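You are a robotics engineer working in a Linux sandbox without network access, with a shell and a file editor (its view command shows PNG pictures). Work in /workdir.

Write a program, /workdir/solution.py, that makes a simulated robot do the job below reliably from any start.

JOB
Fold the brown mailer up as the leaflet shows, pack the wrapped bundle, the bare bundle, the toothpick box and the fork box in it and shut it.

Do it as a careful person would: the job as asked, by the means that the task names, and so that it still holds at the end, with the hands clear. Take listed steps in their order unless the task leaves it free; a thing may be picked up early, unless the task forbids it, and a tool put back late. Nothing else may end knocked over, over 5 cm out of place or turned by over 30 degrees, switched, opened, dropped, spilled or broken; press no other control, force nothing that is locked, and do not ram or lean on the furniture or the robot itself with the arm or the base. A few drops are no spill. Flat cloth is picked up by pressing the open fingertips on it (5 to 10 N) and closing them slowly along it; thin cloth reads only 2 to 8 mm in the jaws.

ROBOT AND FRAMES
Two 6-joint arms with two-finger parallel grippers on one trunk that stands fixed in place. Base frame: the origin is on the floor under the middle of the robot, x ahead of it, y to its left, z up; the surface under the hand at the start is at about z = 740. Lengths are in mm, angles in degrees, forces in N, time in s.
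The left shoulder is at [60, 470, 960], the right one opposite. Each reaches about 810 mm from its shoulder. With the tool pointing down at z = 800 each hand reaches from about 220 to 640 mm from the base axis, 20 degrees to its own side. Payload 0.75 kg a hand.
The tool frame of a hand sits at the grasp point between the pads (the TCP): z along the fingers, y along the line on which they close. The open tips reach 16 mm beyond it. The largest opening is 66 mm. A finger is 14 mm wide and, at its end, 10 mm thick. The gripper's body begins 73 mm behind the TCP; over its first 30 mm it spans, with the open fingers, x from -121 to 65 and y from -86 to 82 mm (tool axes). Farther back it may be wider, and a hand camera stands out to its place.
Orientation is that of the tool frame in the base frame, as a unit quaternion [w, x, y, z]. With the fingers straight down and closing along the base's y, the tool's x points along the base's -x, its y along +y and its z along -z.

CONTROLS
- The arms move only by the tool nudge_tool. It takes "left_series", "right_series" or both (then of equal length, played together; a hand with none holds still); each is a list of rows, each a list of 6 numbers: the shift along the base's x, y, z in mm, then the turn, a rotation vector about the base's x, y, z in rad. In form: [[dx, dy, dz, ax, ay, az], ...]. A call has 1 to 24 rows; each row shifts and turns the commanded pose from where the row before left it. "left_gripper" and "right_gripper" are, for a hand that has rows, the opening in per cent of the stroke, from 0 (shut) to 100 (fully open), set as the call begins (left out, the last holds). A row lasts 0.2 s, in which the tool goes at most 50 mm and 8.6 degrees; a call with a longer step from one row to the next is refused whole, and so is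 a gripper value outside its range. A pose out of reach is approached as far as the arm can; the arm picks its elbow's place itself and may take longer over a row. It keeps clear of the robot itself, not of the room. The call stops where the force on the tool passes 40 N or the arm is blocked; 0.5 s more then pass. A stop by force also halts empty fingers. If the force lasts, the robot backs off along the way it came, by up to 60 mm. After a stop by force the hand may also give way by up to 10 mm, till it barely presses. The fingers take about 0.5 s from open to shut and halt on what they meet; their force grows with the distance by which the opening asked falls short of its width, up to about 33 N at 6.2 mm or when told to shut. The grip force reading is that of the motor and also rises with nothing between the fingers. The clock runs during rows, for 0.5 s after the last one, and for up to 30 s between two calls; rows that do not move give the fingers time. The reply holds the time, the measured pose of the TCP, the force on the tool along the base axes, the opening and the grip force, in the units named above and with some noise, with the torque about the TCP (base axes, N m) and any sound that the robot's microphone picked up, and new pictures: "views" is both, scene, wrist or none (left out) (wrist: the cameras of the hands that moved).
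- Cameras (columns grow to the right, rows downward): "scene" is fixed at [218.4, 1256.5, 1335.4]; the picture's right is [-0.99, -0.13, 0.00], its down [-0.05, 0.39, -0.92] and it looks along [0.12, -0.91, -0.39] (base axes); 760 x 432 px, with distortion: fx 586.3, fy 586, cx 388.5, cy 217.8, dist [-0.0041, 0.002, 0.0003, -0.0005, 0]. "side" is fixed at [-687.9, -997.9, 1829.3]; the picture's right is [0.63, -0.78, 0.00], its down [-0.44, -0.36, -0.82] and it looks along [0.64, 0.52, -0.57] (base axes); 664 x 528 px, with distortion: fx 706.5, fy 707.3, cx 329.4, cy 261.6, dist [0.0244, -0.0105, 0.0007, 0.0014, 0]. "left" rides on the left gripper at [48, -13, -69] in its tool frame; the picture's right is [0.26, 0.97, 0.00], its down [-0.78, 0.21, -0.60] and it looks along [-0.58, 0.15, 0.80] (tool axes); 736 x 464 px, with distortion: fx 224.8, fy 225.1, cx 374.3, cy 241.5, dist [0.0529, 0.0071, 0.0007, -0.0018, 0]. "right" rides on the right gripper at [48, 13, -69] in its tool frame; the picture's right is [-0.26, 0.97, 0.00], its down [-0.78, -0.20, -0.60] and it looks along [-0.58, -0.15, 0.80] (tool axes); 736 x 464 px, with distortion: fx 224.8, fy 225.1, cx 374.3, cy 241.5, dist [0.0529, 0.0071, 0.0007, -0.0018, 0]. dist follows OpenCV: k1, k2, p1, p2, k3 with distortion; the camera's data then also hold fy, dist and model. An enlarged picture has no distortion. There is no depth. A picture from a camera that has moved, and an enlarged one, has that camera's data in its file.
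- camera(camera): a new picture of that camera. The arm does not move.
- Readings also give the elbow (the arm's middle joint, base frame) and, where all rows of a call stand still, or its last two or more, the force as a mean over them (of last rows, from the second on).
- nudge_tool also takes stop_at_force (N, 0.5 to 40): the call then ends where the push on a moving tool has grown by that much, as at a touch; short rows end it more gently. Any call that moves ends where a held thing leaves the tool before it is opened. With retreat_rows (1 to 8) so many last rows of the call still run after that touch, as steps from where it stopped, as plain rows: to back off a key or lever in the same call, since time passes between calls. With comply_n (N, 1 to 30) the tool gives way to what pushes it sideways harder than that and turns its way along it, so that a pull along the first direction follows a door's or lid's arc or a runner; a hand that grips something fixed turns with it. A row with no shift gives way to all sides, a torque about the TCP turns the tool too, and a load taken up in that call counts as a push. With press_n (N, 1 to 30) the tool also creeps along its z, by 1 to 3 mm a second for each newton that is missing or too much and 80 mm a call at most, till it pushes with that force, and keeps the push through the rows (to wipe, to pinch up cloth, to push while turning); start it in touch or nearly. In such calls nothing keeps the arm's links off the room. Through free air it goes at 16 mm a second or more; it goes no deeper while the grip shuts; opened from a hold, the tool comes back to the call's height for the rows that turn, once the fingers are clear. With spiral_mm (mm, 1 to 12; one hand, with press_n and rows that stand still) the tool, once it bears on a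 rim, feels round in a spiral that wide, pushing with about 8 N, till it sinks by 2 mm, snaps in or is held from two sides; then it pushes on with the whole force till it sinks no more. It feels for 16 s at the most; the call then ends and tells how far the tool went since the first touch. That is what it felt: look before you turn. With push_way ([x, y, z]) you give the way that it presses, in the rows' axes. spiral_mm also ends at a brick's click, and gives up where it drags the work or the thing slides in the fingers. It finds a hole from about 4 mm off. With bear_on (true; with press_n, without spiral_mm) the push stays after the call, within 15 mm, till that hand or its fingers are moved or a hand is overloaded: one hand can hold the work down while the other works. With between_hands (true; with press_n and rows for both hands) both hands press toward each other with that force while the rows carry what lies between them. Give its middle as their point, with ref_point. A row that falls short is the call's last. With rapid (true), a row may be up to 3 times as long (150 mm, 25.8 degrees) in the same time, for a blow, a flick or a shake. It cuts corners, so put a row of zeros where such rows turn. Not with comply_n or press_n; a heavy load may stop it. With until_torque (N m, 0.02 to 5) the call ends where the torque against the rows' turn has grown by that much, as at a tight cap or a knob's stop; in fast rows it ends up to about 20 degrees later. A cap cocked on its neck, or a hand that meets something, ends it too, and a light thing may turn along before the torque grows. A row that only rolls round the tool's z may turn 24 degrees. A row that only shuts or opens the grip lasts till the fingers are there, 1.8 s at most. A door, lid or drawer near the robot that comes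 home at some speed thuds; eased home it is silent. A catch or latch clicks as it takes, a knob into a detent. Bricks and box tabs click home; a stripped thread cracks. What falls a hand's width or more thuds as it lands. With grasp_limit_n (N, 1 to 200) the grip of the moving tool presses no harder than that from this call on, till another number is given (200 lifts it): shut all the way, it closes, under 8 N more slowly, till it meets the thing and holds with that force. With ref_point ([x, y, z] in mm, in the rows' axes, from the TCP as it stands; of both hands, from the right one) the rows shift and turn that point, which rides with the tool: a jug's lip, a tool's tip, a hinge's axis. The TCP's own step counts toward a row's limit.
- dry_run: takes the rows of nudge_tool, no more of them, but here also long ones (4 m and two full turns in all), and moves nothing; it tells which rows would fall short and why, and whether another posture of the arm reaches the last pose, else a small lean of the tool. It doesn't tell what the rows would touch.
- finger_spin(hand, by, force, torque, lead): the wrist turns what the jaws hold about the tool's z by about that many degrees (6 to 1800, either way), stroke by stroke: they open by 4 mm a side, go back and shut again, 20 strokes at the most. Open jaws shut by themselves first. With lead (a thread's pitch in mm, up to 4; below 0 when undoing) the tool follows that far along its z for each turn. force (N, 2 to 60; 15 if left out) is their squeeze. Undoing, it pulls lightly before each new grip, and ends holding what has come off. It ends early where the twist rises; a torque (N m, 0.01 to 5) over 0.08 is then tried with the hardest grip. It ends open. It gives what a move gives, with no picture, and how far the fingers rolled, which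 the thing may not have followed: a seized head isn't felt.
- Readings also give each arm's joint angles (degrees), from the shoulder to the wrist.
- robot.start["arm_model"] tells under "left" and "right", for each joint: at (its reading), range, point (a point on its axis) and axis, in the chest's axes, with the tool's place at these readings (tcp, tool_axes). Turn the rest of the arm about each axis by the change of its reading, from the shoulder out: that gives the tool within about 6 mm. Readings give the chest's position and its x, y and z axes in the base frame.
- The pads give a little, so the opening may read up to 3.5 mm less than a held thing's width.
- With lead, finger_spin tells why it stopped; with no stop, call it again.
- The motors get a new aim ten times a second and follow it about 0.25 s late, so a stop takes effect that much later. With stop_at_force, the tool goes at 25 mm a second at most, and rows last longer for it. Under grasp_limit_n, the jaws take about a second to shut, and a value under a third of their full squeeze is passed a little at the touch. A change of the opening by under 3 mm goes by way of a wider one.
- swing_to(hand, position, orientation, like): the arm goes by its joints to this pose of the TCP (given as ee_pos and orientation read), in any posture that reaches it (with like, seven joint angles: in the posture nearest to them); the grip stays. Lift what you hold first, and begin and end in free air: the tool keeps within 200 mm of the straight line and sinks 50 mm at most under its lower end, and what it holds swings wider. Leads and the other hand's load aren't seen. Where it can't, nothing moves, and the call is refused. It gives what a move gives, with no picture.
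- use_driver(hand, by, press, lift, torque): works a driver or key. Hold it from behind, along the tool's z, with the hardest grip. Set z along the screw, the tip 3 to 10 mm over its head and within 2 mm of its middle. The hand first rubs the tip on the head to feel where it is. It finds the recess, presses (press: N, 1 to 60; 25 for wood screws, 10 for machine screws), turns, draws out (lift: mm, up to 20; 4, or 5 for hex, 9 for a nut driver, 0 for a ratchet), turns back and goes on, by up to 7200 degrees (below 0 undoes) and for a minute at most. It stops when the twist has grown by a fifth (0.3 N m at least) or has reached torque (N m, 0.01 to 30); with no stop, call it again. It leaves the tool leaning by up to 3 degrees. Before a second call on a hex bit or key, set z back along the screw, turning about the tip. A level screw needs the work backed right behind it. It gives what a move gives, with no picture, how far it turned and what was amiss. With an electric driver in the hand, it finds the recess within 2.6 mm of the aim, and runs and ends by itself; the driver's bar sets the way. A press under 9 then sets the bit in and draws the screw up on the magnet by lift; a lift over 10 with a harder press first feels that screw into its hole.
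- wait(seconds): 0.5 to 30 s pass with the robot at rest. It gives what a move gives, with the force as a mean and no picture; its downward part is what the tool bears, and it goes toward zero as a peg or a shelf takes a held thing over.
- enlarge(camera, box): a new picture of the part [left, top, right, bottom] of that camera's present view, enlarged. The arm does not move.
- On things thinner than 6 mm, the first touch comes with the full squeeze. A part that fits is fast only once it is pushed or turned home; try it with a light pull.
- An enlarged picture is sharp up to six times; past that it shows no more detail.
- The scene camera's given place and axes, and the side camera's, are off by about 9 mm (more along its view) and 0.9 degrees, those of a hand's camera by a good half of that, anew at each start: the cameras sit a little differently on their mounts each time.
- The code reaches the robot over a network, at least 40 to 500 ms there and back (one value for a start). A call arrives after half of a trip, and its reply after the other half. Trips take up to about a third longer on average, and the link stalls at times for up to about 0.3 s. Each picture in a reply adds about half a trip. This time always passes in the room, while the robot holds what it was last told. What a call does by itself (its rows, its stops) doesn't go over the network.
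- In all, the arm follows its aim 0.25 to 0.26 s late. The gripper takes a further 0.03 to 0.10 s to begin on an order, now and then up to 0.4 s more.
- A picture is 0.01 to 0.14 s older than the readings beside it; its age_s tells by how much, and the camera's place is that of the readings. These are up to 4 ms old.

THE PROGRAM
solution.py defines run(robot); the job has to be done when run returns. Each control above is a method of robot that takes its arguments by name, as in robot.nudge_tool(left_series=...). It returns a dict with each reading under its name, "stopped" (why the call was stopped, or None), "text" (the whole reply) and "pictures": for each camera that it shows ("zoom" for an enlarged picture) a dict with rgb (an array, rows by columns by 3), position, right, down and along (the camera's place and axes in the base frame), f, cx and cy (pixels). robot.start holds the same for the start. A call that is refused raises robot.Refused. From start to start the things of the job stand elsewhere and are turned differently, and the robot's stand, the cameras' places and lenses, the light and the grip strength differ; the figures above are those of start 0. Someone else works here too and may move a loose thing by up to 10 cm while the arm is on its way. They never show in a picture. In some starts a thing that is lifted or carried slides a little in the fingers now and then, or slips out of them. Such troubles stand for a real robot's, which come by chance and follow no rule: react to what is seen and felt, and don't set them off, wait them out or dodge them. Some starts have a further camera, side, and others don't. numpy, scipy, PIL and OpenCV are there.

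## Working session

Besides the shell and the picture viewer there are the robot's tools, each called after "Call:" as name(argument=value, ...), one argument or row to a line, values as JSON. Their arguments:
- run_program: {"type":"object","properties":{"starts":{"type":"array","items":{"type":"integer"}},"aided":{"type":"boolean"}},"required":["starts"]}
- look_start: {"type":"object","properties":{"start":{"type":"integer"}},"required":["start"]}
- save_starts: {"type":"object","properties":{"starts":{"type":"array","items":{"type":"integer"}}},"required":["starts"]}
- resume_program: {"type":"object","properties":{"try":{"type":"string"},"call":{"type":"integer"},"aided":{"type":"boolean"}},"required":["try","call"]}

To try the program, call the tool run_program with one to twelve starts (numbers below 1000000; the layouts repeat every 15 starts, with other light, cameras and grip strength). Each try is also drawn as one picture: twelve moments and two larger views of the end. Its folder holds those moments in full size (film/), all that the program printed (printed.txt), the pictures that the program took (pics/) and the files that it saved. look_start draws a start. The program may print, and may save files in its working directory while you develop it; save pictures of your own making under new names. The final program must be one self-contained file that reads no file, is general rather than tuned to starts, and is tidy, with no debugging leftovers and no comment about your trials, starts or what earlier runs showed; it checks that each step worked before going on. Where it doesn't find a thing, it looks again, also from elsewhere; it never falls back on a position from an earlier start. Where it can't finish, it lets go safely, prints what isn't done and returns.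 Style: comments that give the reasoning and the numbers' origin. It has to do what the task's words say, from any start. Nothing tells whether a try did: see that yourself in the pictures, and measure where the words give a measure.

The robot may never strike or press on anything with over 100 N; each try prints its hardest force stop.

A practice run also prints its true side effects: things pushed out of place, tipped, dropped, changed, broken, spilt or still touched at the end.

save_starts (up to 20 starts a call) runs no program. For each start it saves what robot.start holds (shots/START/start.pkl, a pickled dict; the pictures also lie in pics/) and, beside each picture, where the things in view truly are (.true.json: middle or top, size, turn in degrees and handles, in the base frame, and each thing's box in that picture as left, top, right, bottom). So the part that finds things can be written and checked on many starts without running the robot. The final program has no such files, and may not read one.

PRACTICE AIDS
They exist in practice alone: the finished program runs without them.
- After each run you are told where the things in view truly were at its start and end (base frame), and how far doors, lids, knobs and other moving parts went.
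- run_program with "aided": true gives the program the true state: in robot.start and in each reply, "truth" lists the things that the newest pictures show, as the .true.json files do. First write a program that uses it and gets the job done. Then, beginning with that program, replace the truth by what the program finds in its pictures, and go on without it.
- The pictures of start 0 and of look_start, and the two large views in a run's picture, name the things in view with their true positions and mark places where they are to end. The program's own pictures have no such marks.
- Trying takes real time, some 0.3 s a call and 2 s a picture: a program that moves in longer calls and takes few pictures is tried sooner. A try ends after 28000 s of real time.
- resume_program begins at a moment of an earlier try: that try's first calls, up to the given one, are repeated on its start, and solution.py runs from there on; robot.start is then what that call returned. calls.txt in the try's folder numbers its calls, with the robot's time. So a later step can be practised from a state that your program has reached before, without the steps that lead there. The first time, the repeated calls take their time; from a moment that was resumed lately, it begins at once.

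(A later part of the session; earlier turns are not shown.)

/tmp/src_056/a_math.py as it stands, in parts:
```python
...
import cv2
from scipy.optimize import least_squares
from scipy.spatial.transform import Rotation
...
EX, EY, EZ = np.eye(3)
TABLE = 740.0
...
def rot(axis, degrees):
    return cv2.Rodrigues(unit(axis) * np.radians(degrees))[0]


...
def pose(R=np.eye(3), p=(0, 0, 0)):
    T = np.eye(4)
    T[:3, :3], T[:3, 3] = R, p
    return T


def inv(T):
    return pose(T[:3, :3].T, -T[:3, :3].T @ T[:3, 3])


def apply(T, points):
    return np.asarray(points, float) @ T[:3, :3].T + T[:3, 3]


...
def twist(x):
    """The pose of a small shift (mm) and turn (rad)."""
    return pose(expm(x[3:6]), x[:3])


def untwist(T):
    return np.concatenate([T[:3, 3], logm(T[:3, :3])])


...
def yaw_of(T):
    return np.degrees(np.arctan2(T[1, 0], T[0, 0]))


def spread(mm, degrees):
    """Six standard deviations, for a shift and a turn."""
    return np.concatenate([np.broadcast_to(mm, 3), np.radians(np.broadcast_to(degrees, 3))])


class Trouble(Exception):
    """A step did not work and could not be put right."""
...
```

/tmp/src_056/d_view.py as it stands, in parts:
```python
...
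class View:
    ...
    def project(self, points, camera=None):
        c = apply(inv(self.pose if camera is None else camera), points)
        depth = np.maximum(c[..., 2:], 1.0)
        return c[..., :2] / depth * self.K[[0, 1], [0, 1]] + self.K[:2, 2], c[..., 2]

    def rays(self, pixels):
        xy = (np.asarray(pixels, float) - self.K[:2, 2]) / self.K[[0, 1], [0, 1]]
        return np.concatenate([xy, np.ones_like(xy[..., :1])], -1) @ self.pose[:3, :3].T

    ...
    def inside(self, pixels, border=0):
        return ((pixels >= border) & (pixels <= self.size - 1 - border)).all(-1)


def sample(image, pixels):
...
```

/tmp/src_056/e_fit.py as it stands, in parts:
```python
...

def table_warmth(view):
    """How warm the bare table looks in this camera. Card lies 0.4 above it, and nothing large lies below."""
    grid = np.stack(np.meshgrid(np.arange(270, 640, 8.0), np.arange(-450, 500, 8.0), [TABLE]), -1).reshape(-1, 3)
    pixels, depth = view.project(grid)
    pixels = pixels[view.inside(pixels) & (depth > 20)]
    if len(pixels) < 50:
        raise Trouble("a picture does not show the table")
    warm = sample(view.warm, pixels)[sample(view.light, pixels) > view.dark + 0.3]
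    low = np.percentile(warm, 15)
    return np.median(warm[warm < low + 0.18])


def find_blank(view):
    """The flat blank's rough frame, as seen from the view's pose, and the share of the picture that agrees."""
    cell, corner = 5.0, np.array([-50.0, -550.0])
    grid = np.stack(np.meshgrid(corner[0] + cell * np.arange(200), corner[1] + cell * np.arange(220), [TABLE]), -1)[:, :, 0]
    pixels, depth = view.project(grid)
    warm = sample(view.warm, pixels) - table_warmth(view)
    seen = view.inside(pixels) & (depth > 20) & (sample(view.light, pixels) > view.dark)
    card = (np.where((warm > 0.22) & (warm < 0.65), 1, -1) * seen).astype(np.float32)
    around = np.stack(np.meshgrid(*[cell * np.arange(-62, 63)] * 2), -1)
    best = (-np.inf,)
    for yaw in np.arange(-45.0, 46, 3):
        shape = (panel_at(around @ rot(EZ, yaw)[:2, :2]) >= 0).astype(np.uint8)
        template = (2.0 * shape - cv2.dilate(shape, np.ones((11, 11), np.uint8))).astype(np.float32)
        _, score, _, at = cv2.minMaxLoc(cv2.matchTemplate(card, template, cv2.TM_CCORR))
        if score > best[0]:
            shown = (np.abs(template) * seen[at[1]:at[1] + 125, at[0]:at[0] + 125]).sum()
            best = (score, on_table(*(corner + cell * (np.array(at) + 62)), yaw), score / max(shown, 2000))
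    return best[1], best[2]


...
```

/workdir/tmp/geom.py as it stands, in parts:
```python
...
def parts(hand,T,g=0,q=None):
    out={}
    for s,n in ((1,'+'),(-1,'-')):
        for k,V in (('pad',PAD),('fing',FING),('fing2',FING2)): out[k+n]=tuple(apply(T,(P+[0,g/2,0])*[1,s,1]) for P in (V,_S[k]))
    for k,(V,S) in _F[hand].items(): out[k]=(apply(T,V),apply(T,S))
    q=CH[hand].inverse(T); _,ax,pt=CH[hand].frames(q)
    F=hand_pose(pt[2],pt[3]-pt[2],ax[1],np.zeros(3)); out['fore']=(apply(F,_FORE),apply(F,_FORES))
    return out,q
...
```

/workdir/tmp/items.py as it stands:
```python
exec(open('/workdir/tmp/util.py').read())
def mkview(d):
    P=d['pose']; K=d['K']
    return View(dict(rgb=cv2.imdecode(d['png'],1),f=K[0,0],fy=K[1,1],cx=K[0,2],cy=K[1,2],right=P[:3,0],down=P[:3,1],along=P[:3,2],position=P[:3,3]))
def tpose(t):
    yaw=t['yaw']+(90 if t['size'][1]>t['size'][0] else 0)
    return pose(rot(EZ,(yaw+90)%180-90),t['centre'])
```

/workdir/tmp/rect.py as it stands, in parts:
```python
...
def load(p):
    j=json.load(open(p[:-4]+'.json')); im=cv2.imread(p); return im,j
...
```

View /workdir/tmp/p.png

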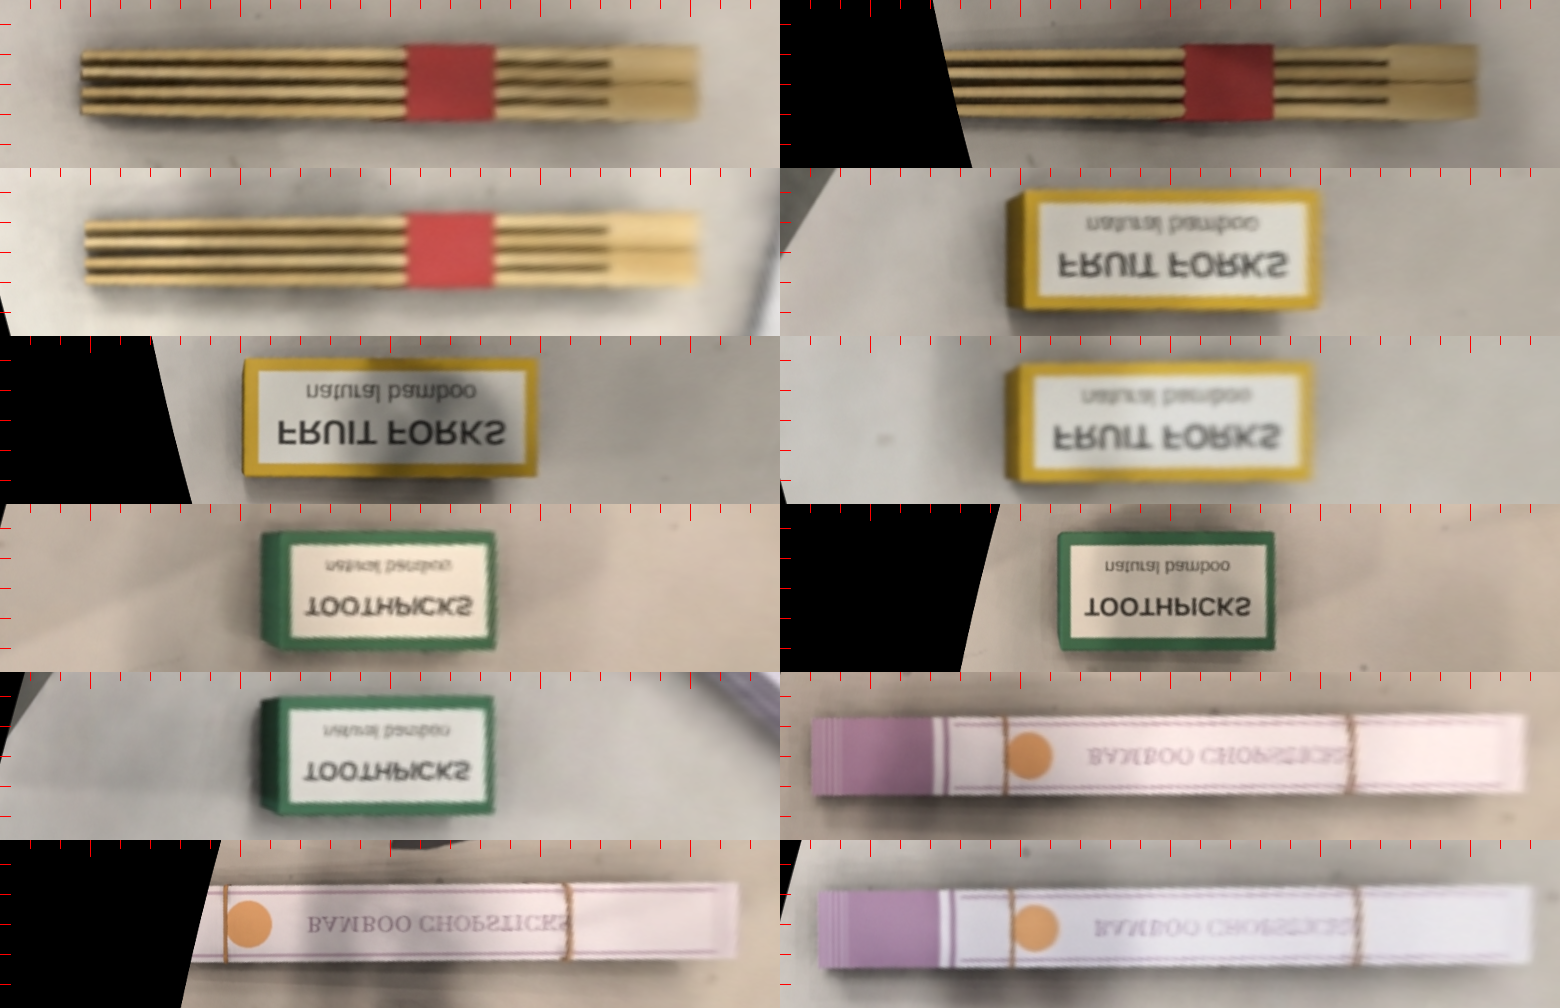

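```bash
cd /workdir; cat > src/e_things.py <<'E'


# ---------------------------------------------------------------------------
# The four things. Each is a painted cuboid; its frame has x along it and its origin in its middle.
# ---------------------------------------------------------------------------
# Colours as (warm, green) above the bare table's, with their spread, read from wrist pictures.
COLOURS = {"table": (0.0, 0.0, 0.05), "card": (0.38, 0.02, 0.07), "white": (-0.11, -0.04, 0.05),
           "purple": (-0.06, -0.22, 0.06), "orange": (0.7, 0.0, 0.09), "bamboo": (0.6, 0.14, 0.09),
           "red": (0.85, -0.4, 0.13), "green": (-0.13, 0.28, 0.09), "yellow": (1.25, 0.42, 0.2), "blue": (-1.0, -0.1, 0.3)}
LABEL = len(COLOURS)


class Thing:
    def __init__(self, name, hand, size, body, mark, mark_span=None, dot=None):
        self.name, self.hand, self.size = name, hand, np.array(size, float)
        self.body, self.mark = list(COLOURS).index(body), list(COLOURS).index(mark)
        self.mark_span, self.dot = mark_span, dot

    def paint(self, points):
        """The colour numbers of points on the surface. The boxes bear a pale label inside a 4.5 mm rim."""
        x, y, z = points.T
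        colour = np.full(len(points), self.body)
        top = z > self.size[2] / 2 - 0.01
        if self.mark_span:
            colour[(x > self.mark_span[0]) & (x < self.mark_span[1])] = self.mark
        else:
            colour[top & (np.abs(points[:, :2]) < self.size[:2] / 2 - 4.5).all(1)] = LABEL
        if self.dot:
            colour[top & (np.hypot(x - self.dot, y) < 7.7)] = list(COLOURS).index("orange")
        return colour

    def hits(self, T, eye, rays):
        """Which rays meet the thing at the pose T, and the colours there."""
        o, d = (eye - T[:3, 3]) @ T[:3, :3], rays @ T[:3, :3] + 1e-9
        middle, half = -o / d, np.abs(self.size / 2 / d)
        enter = (middle - half).max(1)
        hit = (enter < (middle + half).min(1)) & (enter > 0)
        return hit, self.paint(o + enter[hit, None] * d[hit])

    def corners(self, T, room=0.0):
        signs = np.array([(x, y, z) for x in np.linspace(-1, 1, 9) for y in (-1, 1) for z in (-1, 1)])
        return apply(T, signs * (self.size / 2 + room))


# Sizes and markings (mm) as measured on rectified pictures, in the order of packing.
THINGS = [Thing("wrapped bundle", "left", (240, 26, 20), "white", "purple", (-121, -79), dot=-46.5),
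          Thing("bare bundle", "right", (205, 25, 20), "bamboo", "red", (5, 35)),
          Thing("toothpick box", "left", (72, 40, 20), "green", "green"),
          Thing("fork box", "right", (98, 40, 20), "yellow", "yellow")]


def colour_shares(view, pixels, tint):
    """For each pixel, how likely each colour is; all zero where it is too dark to tell."""
    chroma = np.stack([sample(view.warm, pixels), sample(view.green, pixels)], -1) - tint
    table = np.array(list(COLOURS.values()), np.float32)
    odds = (1 + ((chroma[..., None, :] - table[:, :2]) ** 2).sum(-1) / table[:, 2] ** 2 / 3) ** -3
    return odds / odds.sum(-1, keepdims=True) * (sample(view.light, pixels) > view.dark - 0.3)[..., None]


class Match:
    """Scores poses of a thing, near a first one, by the pixels that they would explain in some pictures."""

    def __init__(self, thing, views, T, room):
        self.thing, self.parts = thing, []
        for view in views:
            pixels, depth = view.project(thing.corners(T, room))
            mask = np.zeros(view.size[::-1], np.uint8)
            if (depth > 10).any():
                cv2.fillConvexPoly(mask, cv2.convexHull(np.clip(pixels[depth > 10], -9999, 9999).astype(np.int32)), 1)
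            pixels = np.argwhere(mask)[:, ::-1].astype(float)
            pixels = pixels[np.random.default_rng(0).permutation(len(pixels))[:9000]]
            share = colour_shares(view, pixels, view.tint)
            lit = share.sum(1) > 0
            gain = np.column_stack([share - 0.4, -0.5 * share[:, thing.mark]])[lit]
            self.parts.append((view.pose[:3, 3], view.rays(pixels[lit]), gain))

    def gains(self, T):
        found = [(gain[hit, colour], colour) for eye, rays, gain in self.parts for hit, colour in [self.thing.hits(T, eye, rays)]]
        return [np.concatenate(column) for column in zip(*found)]

    def score(self, T):
        gain, colour = self.gains(T)
        return (gain * np.where(colour == self.thing.body, 1, 2)).sum()

    def quality(self, T):
        """The lesser of the shares of the body and of the markings that have their colours."""
        gain, colour = self.gains(T)
        groups = [gain[(colour == self.thing.body) == is_body & (colour != LABEL)] for is_body in (True, False)]
        groups = [gain[colour == self.thing.body], gain[(colour != self.thing.body) & (colour != LABEL)]][:2 if self.thing.mark_span else 1]
        return min(group.mean() + 0.4 if len(group) > 12 else 0.0 for group in groups)

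    def refine(self, T, moves):
        """The best pose within the span of these first moves (rows of shift and turn in the thing's frame)."""
        for scale in (1.0, 0.4):
            def moved(x):
                return T @ twist(scale * x @ moves)
            corner = np.vstack([np.zeros(len(moves)), np.eye(len(moves))])
            T = moved(minimize(lambda x: -self.score(moved(x)), corner[0], method="Nelder-Mead",
                               options={"initial_simplex": corner, "xatol": 0.05, "fatol": np.inf}).x)
        return T


LYING = np.diag(spread(6, 5))[[0, 1, 5]]
IN_JAWS = np.diag(spread(4, 3))[[0, 1, 2, 4]]


def find_thing(thing, view, level):
    """The thing's pose, lying flat on that level, and how well it fits. The search starts at its marking's colour."""
    cell, corner = 2.5, np.array([220.0, -640.0])
    grid = np.stack(np.meshgrid(corner[0] + cell * np.arange(220), corner[1] + cell * np.arange(512), [level + thing.size[2]]), -1)[:, :, 0]
    pixels, depth = view.project(grid)
    marked = (colour_shares(view, pixels, view.tint)[..., thing.mark] > 0.5) & view.inside(pixels) & (depth > 20)
    _, _, stats, middles = cv2.connectedComponentsWithStats(cv2.dilate(marked.astype(np.uint8), np.ones((5, 5), np.uint8)))
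    best = (None, 0.0)
    for k in 1 + np.argsort(-stats[1:, cv2.CC_STAT_AREA])[:3]:
        centre = np.append(corner + cell * middles[k], level + thing.size[2] / 2)
        shift = pose(p=(-np.mean(thing.mark_span or 0), 0, 0))
        around = Match(Thing("", "", (1, 1, 1), "table", "table"), [view], pose(p=centre), (thing.size[0] / 2 - shift[0, 3] * np.sign(-shift[0, 3])) * np.array([1, 1, 0.1]))
        around.thing = thing
        T = max((pose(rot(EZ, yaw), centre) @ shift for yaw in range(0, 360, 5)), key=around.score)
        match = Match(thing, [view], T, 16)
        T = match.refine(T, LYING)
        best = max(best, (T, match.quality(T)), key=lambda found: found[1])
    return best
E
python3 - <<'E'
import re
p='/workdir/src/e_things.py'; s=open(p).read()
s=s.replace('''        groups = [gain[(colour == self.thing.body) == is_body & (colour != LABEL)] for is_body in (True, False)]
''','')
s=s.replace('''    def __init__(self, thing, views, T, room):
        self.thing, self.parts = thing, []
        for view in views:
            pixels, depth = view.project(thing.corners(T, room))''','''    def __init__(self, thing, views, poses, room):
        self.thing, self.parts = thing, []
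        for view in views:
            pixels, depth = view.project(np.concatenate([thing.corners(T, room) for T in poses]))''').replace('near a first one','near some first ones')
a=s.index('        shift = pose(p=(-np.mean'); b=s.index('        T = match.refine(T, LYING)')
s=s[:a]+'''        turns = [pose(rot(EZ, yaw), centre) @ pose(p=-np.mean(thing.mark_span or 0) * EX) for yaw in range(0, 360, 5)]
        T = max(turns, key=Match(thing, [view], turns, 0).score)
        match = Match(thing, [view], [T], 16)
'''+s[b:]
open(p,'w').write(s)
p='/workdir/src/a_math.py'; s=open(p).read(); s=s.replace('import least_squares','import least_squares, minimize'); open(p,'w').write(s)
p='/workdir/src/e_fit.py'; s=open(p).read()
a=s.index('def table_warmth'); b=s.index('def find_blank')
s=s[:a]+'''def table_tint(view):
    """How warm and how green the bare table looks in this camera. Card is 0.4 warmer, and nothing large is cooler."""
    grid = np.stack(np.meshgrid(np.arange(270, 640, 8.0), np.arange(-450, 500, 8.0), [TABLE]), -1).reshape(-1, 3)
    pixels, depth = view.project(grid)
    pixels = pixels[view.inside(pixels) & (depth > 20)]
    pixels = pixels[sample(view.light, pixels) > view.dark + 0.3]
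    if len(pixels) < 50:
        raise Trouble("a picture does not show the table")
    chroma = np.column_stack([sample(view.warm, pixels), sample(view.green, pixels)])
    return np.median(chroma[chroma[:, 0] < np.percentile(chroma[:, 0], 15) + 0.18], 0)


'''+s[b:]
s=s.replace('table_warmth(view)','table_tint(view)[0]')
open(p,'w').write(s)
E
cat > tmp/t_things.py <<'E'
exec(open('/workdir/tmp/items.py').read())
TH={t.name:t for t in THINGS}
for run in sys.argv[1:]:
  D=pickle.load(open(f'/workdir/runs/{run}/data.pkl','rb')); tint={}; out={}
  for d in D:
    v=mkview(d); th=TH[d['name']]; tt=d['truth'][d['name']]; T0=tpose(tt)
    if d['tag']=='lookout' and d['hand'] not in tint: tint[d['hand']]=table_tint(v)
    v.tint=tint[d['hand']]; t0=time.time()
    if d['tag'] in('lookout','near','above','lost'):
        T,q=find_thing(th,v,TABLE)
        if T is None: s='NONE'
        else: e=inv(T0)@T; s='%s %.0f q%.2f'%(np.round(e[:2,3]).astype(int),(yaw_of(e)+90)%180-90,q); last=T
    else:
        G=d['tool']@pose(np.diag([-1.,1,-1]),(0,0,12))
        if th.mark_span and (inv(T0)@last)[0,0]<0: G=G@pose(rot(EZ,180))
        m=Match(th,[v],[G],14); T=m.refine(G,IN_JAWS); e=untwist(inv(G)@T)
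        s='%s %.0f (true %s) q%.2f'%(np.round(e[:3]).astype(int),np.degrees(e[4]),np.round(apply(inv(G),tt['centre'])).astype(int),m.quality(T))
    out.setdefault(d['name'][:4],[]).append(d['tag'][0]+d['tag'][-1]+' '+s)
  print(run,'%.1fs'%(time.time()-t0))
  for k,v in out.items(): print(' ',k,' | '.join(v))
E
python3 tmp/t_things.py 064_start16 064_start4
```

```text
064_start16 0.5s
  wrap lt [0 1] -0 q0.81 | nr [0 0] -0 q0.81 | ae NONE | h2 [-59  -1  -6] -1 (true [ 2  0 -1]) q0.00 | h3 [-2  2  0] -2 (true [1 0 0]) q0.01
  bare lt [41 -1] 2 q0.29 | nr [40 -1] -1 q0.29 | ae [39 -1] -2 q0.33 | h2 [  9  -2 -13] -5 (true [-1  0 -1]) q0.25 | h3 [ -21   28 -467] -176 (true [ 2  1 -1]) q0.00
  toot lt [0 1] -0 q0.79 | nr [-1  1] -0 q0.82 | ae [-1  1] -0 q0.83 | h2 [-1  0 -7] -3 (true [-1  0 -6]) q0.85 | h3 [-1  0 -7] -3 (true [-2 -1 -5]) q0.85
  fork lt NONE | nr [ 2 -1] -0 q0.65 | ae [ 1 -1] 0 q0.79 | h2 [-2  0 -4] -1 (true [-1 -1 -2]) q0.88 | h3 [-2  0 -5] -2 (true [-3  0 -5]) q0.92
064_start4 0.6s
  wrap lt [3 2] -0 q0.63 | nr [2 1] -0 q0.74 | ae NONE | h2 [ 0  0 -4] 0 (true [ 3 -4  0]) q0.33 | h3 [ 2  0 -4] 0 (true [ 3 -3  1]) q0.09
  bare lt [40 -2] 3 q0.14 | nr [40 -1] -1 q0.31 | ae [0 0] -2 q0.36 | lt [ 93 -36] -89 q0.01
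  toot lt [0 3] -0 q0.83 | nr [-1  0] -1 q0.84 | ae [-1  1] -0 q0.82 | h2 [-2  0 -2] -2 (true [ 0 -4 -1]) q0.82 | h3 [-2  0 -2] -3 (true [ 0 -4  1]) q0.80
  fork lt NONE | nr [1 0] 0 q0.54 | ae [-1  0] -1 q0.72 | lt [ 52 -17] -30 q0.18
```

```bash
cd /workdir; cat > tmp/t_col.py <<'E'
exec(open('/workdir/tmp/items.py').read())
TH={t.name:t for t in THINGS}; N=list(COLOURS)+['label']; acc={}
for run in sys.argv[1:]:
  D=pickle.load(open(f'/workdir/runs/{run}/data.pkl','rb')); tint={}
  for d in D:
    v=mkview(d); th=TH[d['name']]; tt=d['truth'][d['name']]; T0=tpose(tt)
    if d['tag']=='lookout' and d['hand'] not in tint: tint[d['hand']]=table_tint(v)
    if d['tag'] in('held3','lost'): continue
    px=np.stack(np.meshgrid(np.arange(736.),np.arange(464.)),-1).reshape(-1,2)
    if d['tag']=='held2' and (T0[:3,0]@d['tool'][:3,0])>0: T0=T0@pose(rot(EZ,180))
    hit,c=th.hits(T0,v.pose[:3,3],v.rays(px)); P=px[hit].astype(int)
    C=np.column_stack([v.warm[P[:,1],P[:,0]],v.green[P[:,1],P[:,0]]])-tint[d['hand']]; L=v.light[P[:,1],P[:,0]]-v.dark
    for k in np.unique(c):
        m=(c==k)&(L>-0.3)
        if m.sum()>5: acc.setdefault((N[k],d['tag']),[]).append(np.r_[np.percentile(C[m],(20,50,80),axis=0).T.ravel(),np.median(L[c==k])])
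for k in sorted(acc): print('%-8s %-8s'%k,np.mean(acc[k],0),'sd med',np.std(acc[k],0)[[1,4]])
E
python3 tmp/t_col.py 064_start16 064_start4
```

```text
bamboo   above    [0.36 0.43 0.51 0.07 0.09 0.11 0.63] sd med [0.01 0.  ]
bamboo   held2    [0.35 0.41 0.46 0.06 0.08 0.1  0.59] sd med [0. 0.]
bamboo   lookout  [0.27 0.39 0.48 0.04 0.08 0.1  0.76] sd med [0.01 0.  ]
bamboo   near     [0.33 0.42 0.51 0.07 0.09 0.11 0.66] sd med [0. 0.]
green    above    [-0.27 -0.22 -0.05  0.07  0.32  0.36  0.3 ] sd med [0. 0.]
green    held2    [-0.21 -0.11  0.13  0.08  0.18  0.32  0.66] sd med [0.1  0.15]
green    lookout  [-0.17 -0.09 -0.04  0.08  0.16  0.3   0.47] sd med [0.   0.01]
green    near     [-0.25 -0.17 -0.07  0.13  0.27  0.33  0.42] sd med [0.01 0.02]
label    above    [-0.03 -0.02 -0.01  0.    0.01  0.01  1.01] sd med [0.01 0.  ]
label    held2    [-0.01 -0.01  0.    0.01  0.01  0.01  1.06] sd med [0.01 0.  ]
label    lookout  [-0.04 -0.02  0.02  0.    0.01  0.02  1.2 ] sd med [0.01 0.  ]
label    near     [-0.03 -0.02 -0.01  0.    0.01  0.01  1.22] sd med [0.01 0.  ]
orange   above    [0.4  0.53 0.55 0.01 0.03 0.03 0.98] sd med [0.02 0.  ]
orange   held2    [ 0.24  0.56  0.57 -0.01  0.03  0.03  1.04] sd med [0.02 0.  ]
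orange   lookout  [ 0.24  0.43  0.5  -0.02  0.01  0.02  1.02] sd med [0.04 0.  ]
orange   near     [ 0.36  0.55  0.56 -0.01  0.02  0.03  0.86] sd med [0.01 0.  ]
purple   lookout  [-0.06 -0.06 -0.04 -0.21 -0.2  -0.14  0.92] sd med [0.   0.01]
purple   near     [-0.06 -0.06 -0.05 -0.22 -0.21 -0.16  0.9 ] sd med [0.   0.01]
red      above    [ 0.81  0.85  0.87 -0.45 -0.44 -0.4   0.05] sd med [0.01 0.01]
red      held2    [ 0.75  0.77  0.81 -0.44 -0.42 -0.4  -0.07] sd med [0. 0.]
red      lookout  [ 0.58  0.8   0.83 -0.42 -0.38 -0.2   0.45] sd med [0.02 0.03]
red      near     [ 0.76  0.83  0.85 -0.43 -0.42 -0.32  0.35] sd med [0.01 0.01]
white    above    [-0.1  -0.09 -0.07 -0.05 -0.03 -0.02  1.15] sd med [0.01 0.  ]
white    held2    [-0.09 -0.08  0.05 -0.05 -0.03 -0.02  1.13] sd med [0. 0.]
white    lookout  [-0.09 -0.08 -0.06 -0.04 -0.03 -0.02  1.28] sd med [0.01 0.01]
white    near     [-0.1  -0.09 -0.07 -0.05 -0.03 -0.03  1.23] sd med [0.01 0.  ]
yellow   above    [0.51 1.03 1.13 0.15 0.36 0.4  0.73] sd med [0.03 0.01]
yellow   held2    [0.39 1.18 1.25 0.08 0.41 0.45 0.66] sd med [0. 0.]
yellow   lookout  [0.42 0.57 0.7  0.12 0.17 0.22 0.87] sd med [0.06 0.02]
yellow   near     [0.51 0.88 1.11 0.15 0.29 0.38 0.72] sd med [0.05 0.02]
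```

```bash
cd /workdir; python3 - <<'E'
p='/workdir/src/e_things.py'; s=open(p).read()
a=s.index('# Colours as'); b=s.index('LABEL = len')
s=s[:a]+'''# Colours as (warm, green) above the bare table's, read from wrist pictures, and the share to which blur may pale them.
COLOURS = {"table": (0.01, 0.005, 0), "card": (0.42, 0.02, 0.5), "white": (-0.1, -0.035, 0.9), "purple": (-0.06, -0.22, 0.7),
           "orange": (0.58, 0.03, 0.9), "bamboo": (0.52, 0.115, 0.5), "red": (0.86, -0.44, 0.6), "green": (-0.24, 0.36, 0.5),
           "yellow": (1.3, 0.45, 0.37), "blue": (-1.4, -0.1, 0.25)}
'''+s[b:]
a=s.index('    table = np.array(list(COLOURS'); b=s.index('    return odds / odds')
s=s[:a]+'''    full, palest = np.hsplit(np.array(list(COLOURS.values()), np.float32), [2])
    nearest = np.clip(chroma @ full.T / (full ** 2).sum(1), palest[:, 0], 1)[..., None] * full
    odds = (1 + ((chroma[..., None, :] - nearest) ** 2).sum(-1) / 0.05 ** 2) ** -3
'''+s[b:]
open(p,'w').write(s)
E
python3 tmp/t_things.py 064_start16 064_start4
```

```text
064_start16 0.5s
  wrap lt [0 1] -0 q0.92 | nr [0 0] -0 q0.90 | ae [-1  0] -0 q0.89 | h2 [-76  -1 -17] -9 (true [ 2  0 -1]) q0.00 | h3 [-76   2  -2] -4 (true [1 0 0]) q0.00
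  bare lt [ 2 -1] 0 q0.76 | nr [ 0 -1] 0 q0.74 | ae [-1  0] -1 q0.77 | h2 [-34   0  -2] -5 (true [ 1  0 -1]) q0.76 | h3 [-1  0 -4] -3 (true [-2 -1 -1]) q0.80
  toot lt [0 1] 0 q0.84 | nr [-1  1] -0 q0.93 | ae [-1  1] -0 q0.91 | h2 [-1  0 -7] -3 (true [-1  0 -6]) q0.92 | h3 [-1  0 -7] -2 (true [-2 -1 -5]) q0.91
  fork lt [1 0] -0 q0.83 | nr [ 1 -1] 0 q0.90 | ae [ 0 -1] -0 q0.94 | h2 [-2  0 -4] -0 (true [-1 -1 -2]) q0.97 | h3 [-2  0 -6] -2 (true [-3  0 -5]) q0.99
064_start4 0.7s
  wrap lt [3 2] -0 q0.84 | nr [2 1] -0 q0.89 | ae [1 2] -0 q0.82 | h2 [ 0  0 -2] -0 (true [ 3 -4  0]) q0.84 | h3 [ 0  0 -2] -0 (true [ 3 -3  1]) q0.42
  bare lt [ 1 -3] 0 q0.77 | nr [ 0 -1] -0 q0.76 | ae [0 0] -1 q0.74 | lt [ 60 -19] 4 q0.82
  toot lt [0 3] -0 q0.90 | nr [-1  0] 0 q0.91 | ae [-1  1] -0 q0.92 | h2 [-2  0 -2] -2 (true [ 0 -4 -1]) q0.90 | h3 [-2  0 -3] -2 (true [ 0 -4  1]) q0.90
  fork lt [41 -1] -0 q0.29 | nr [-1  0] -0 q0.85 | ae [-1  1] -0 q0.92 | lt [ 50 -16] -30 q0.20
```

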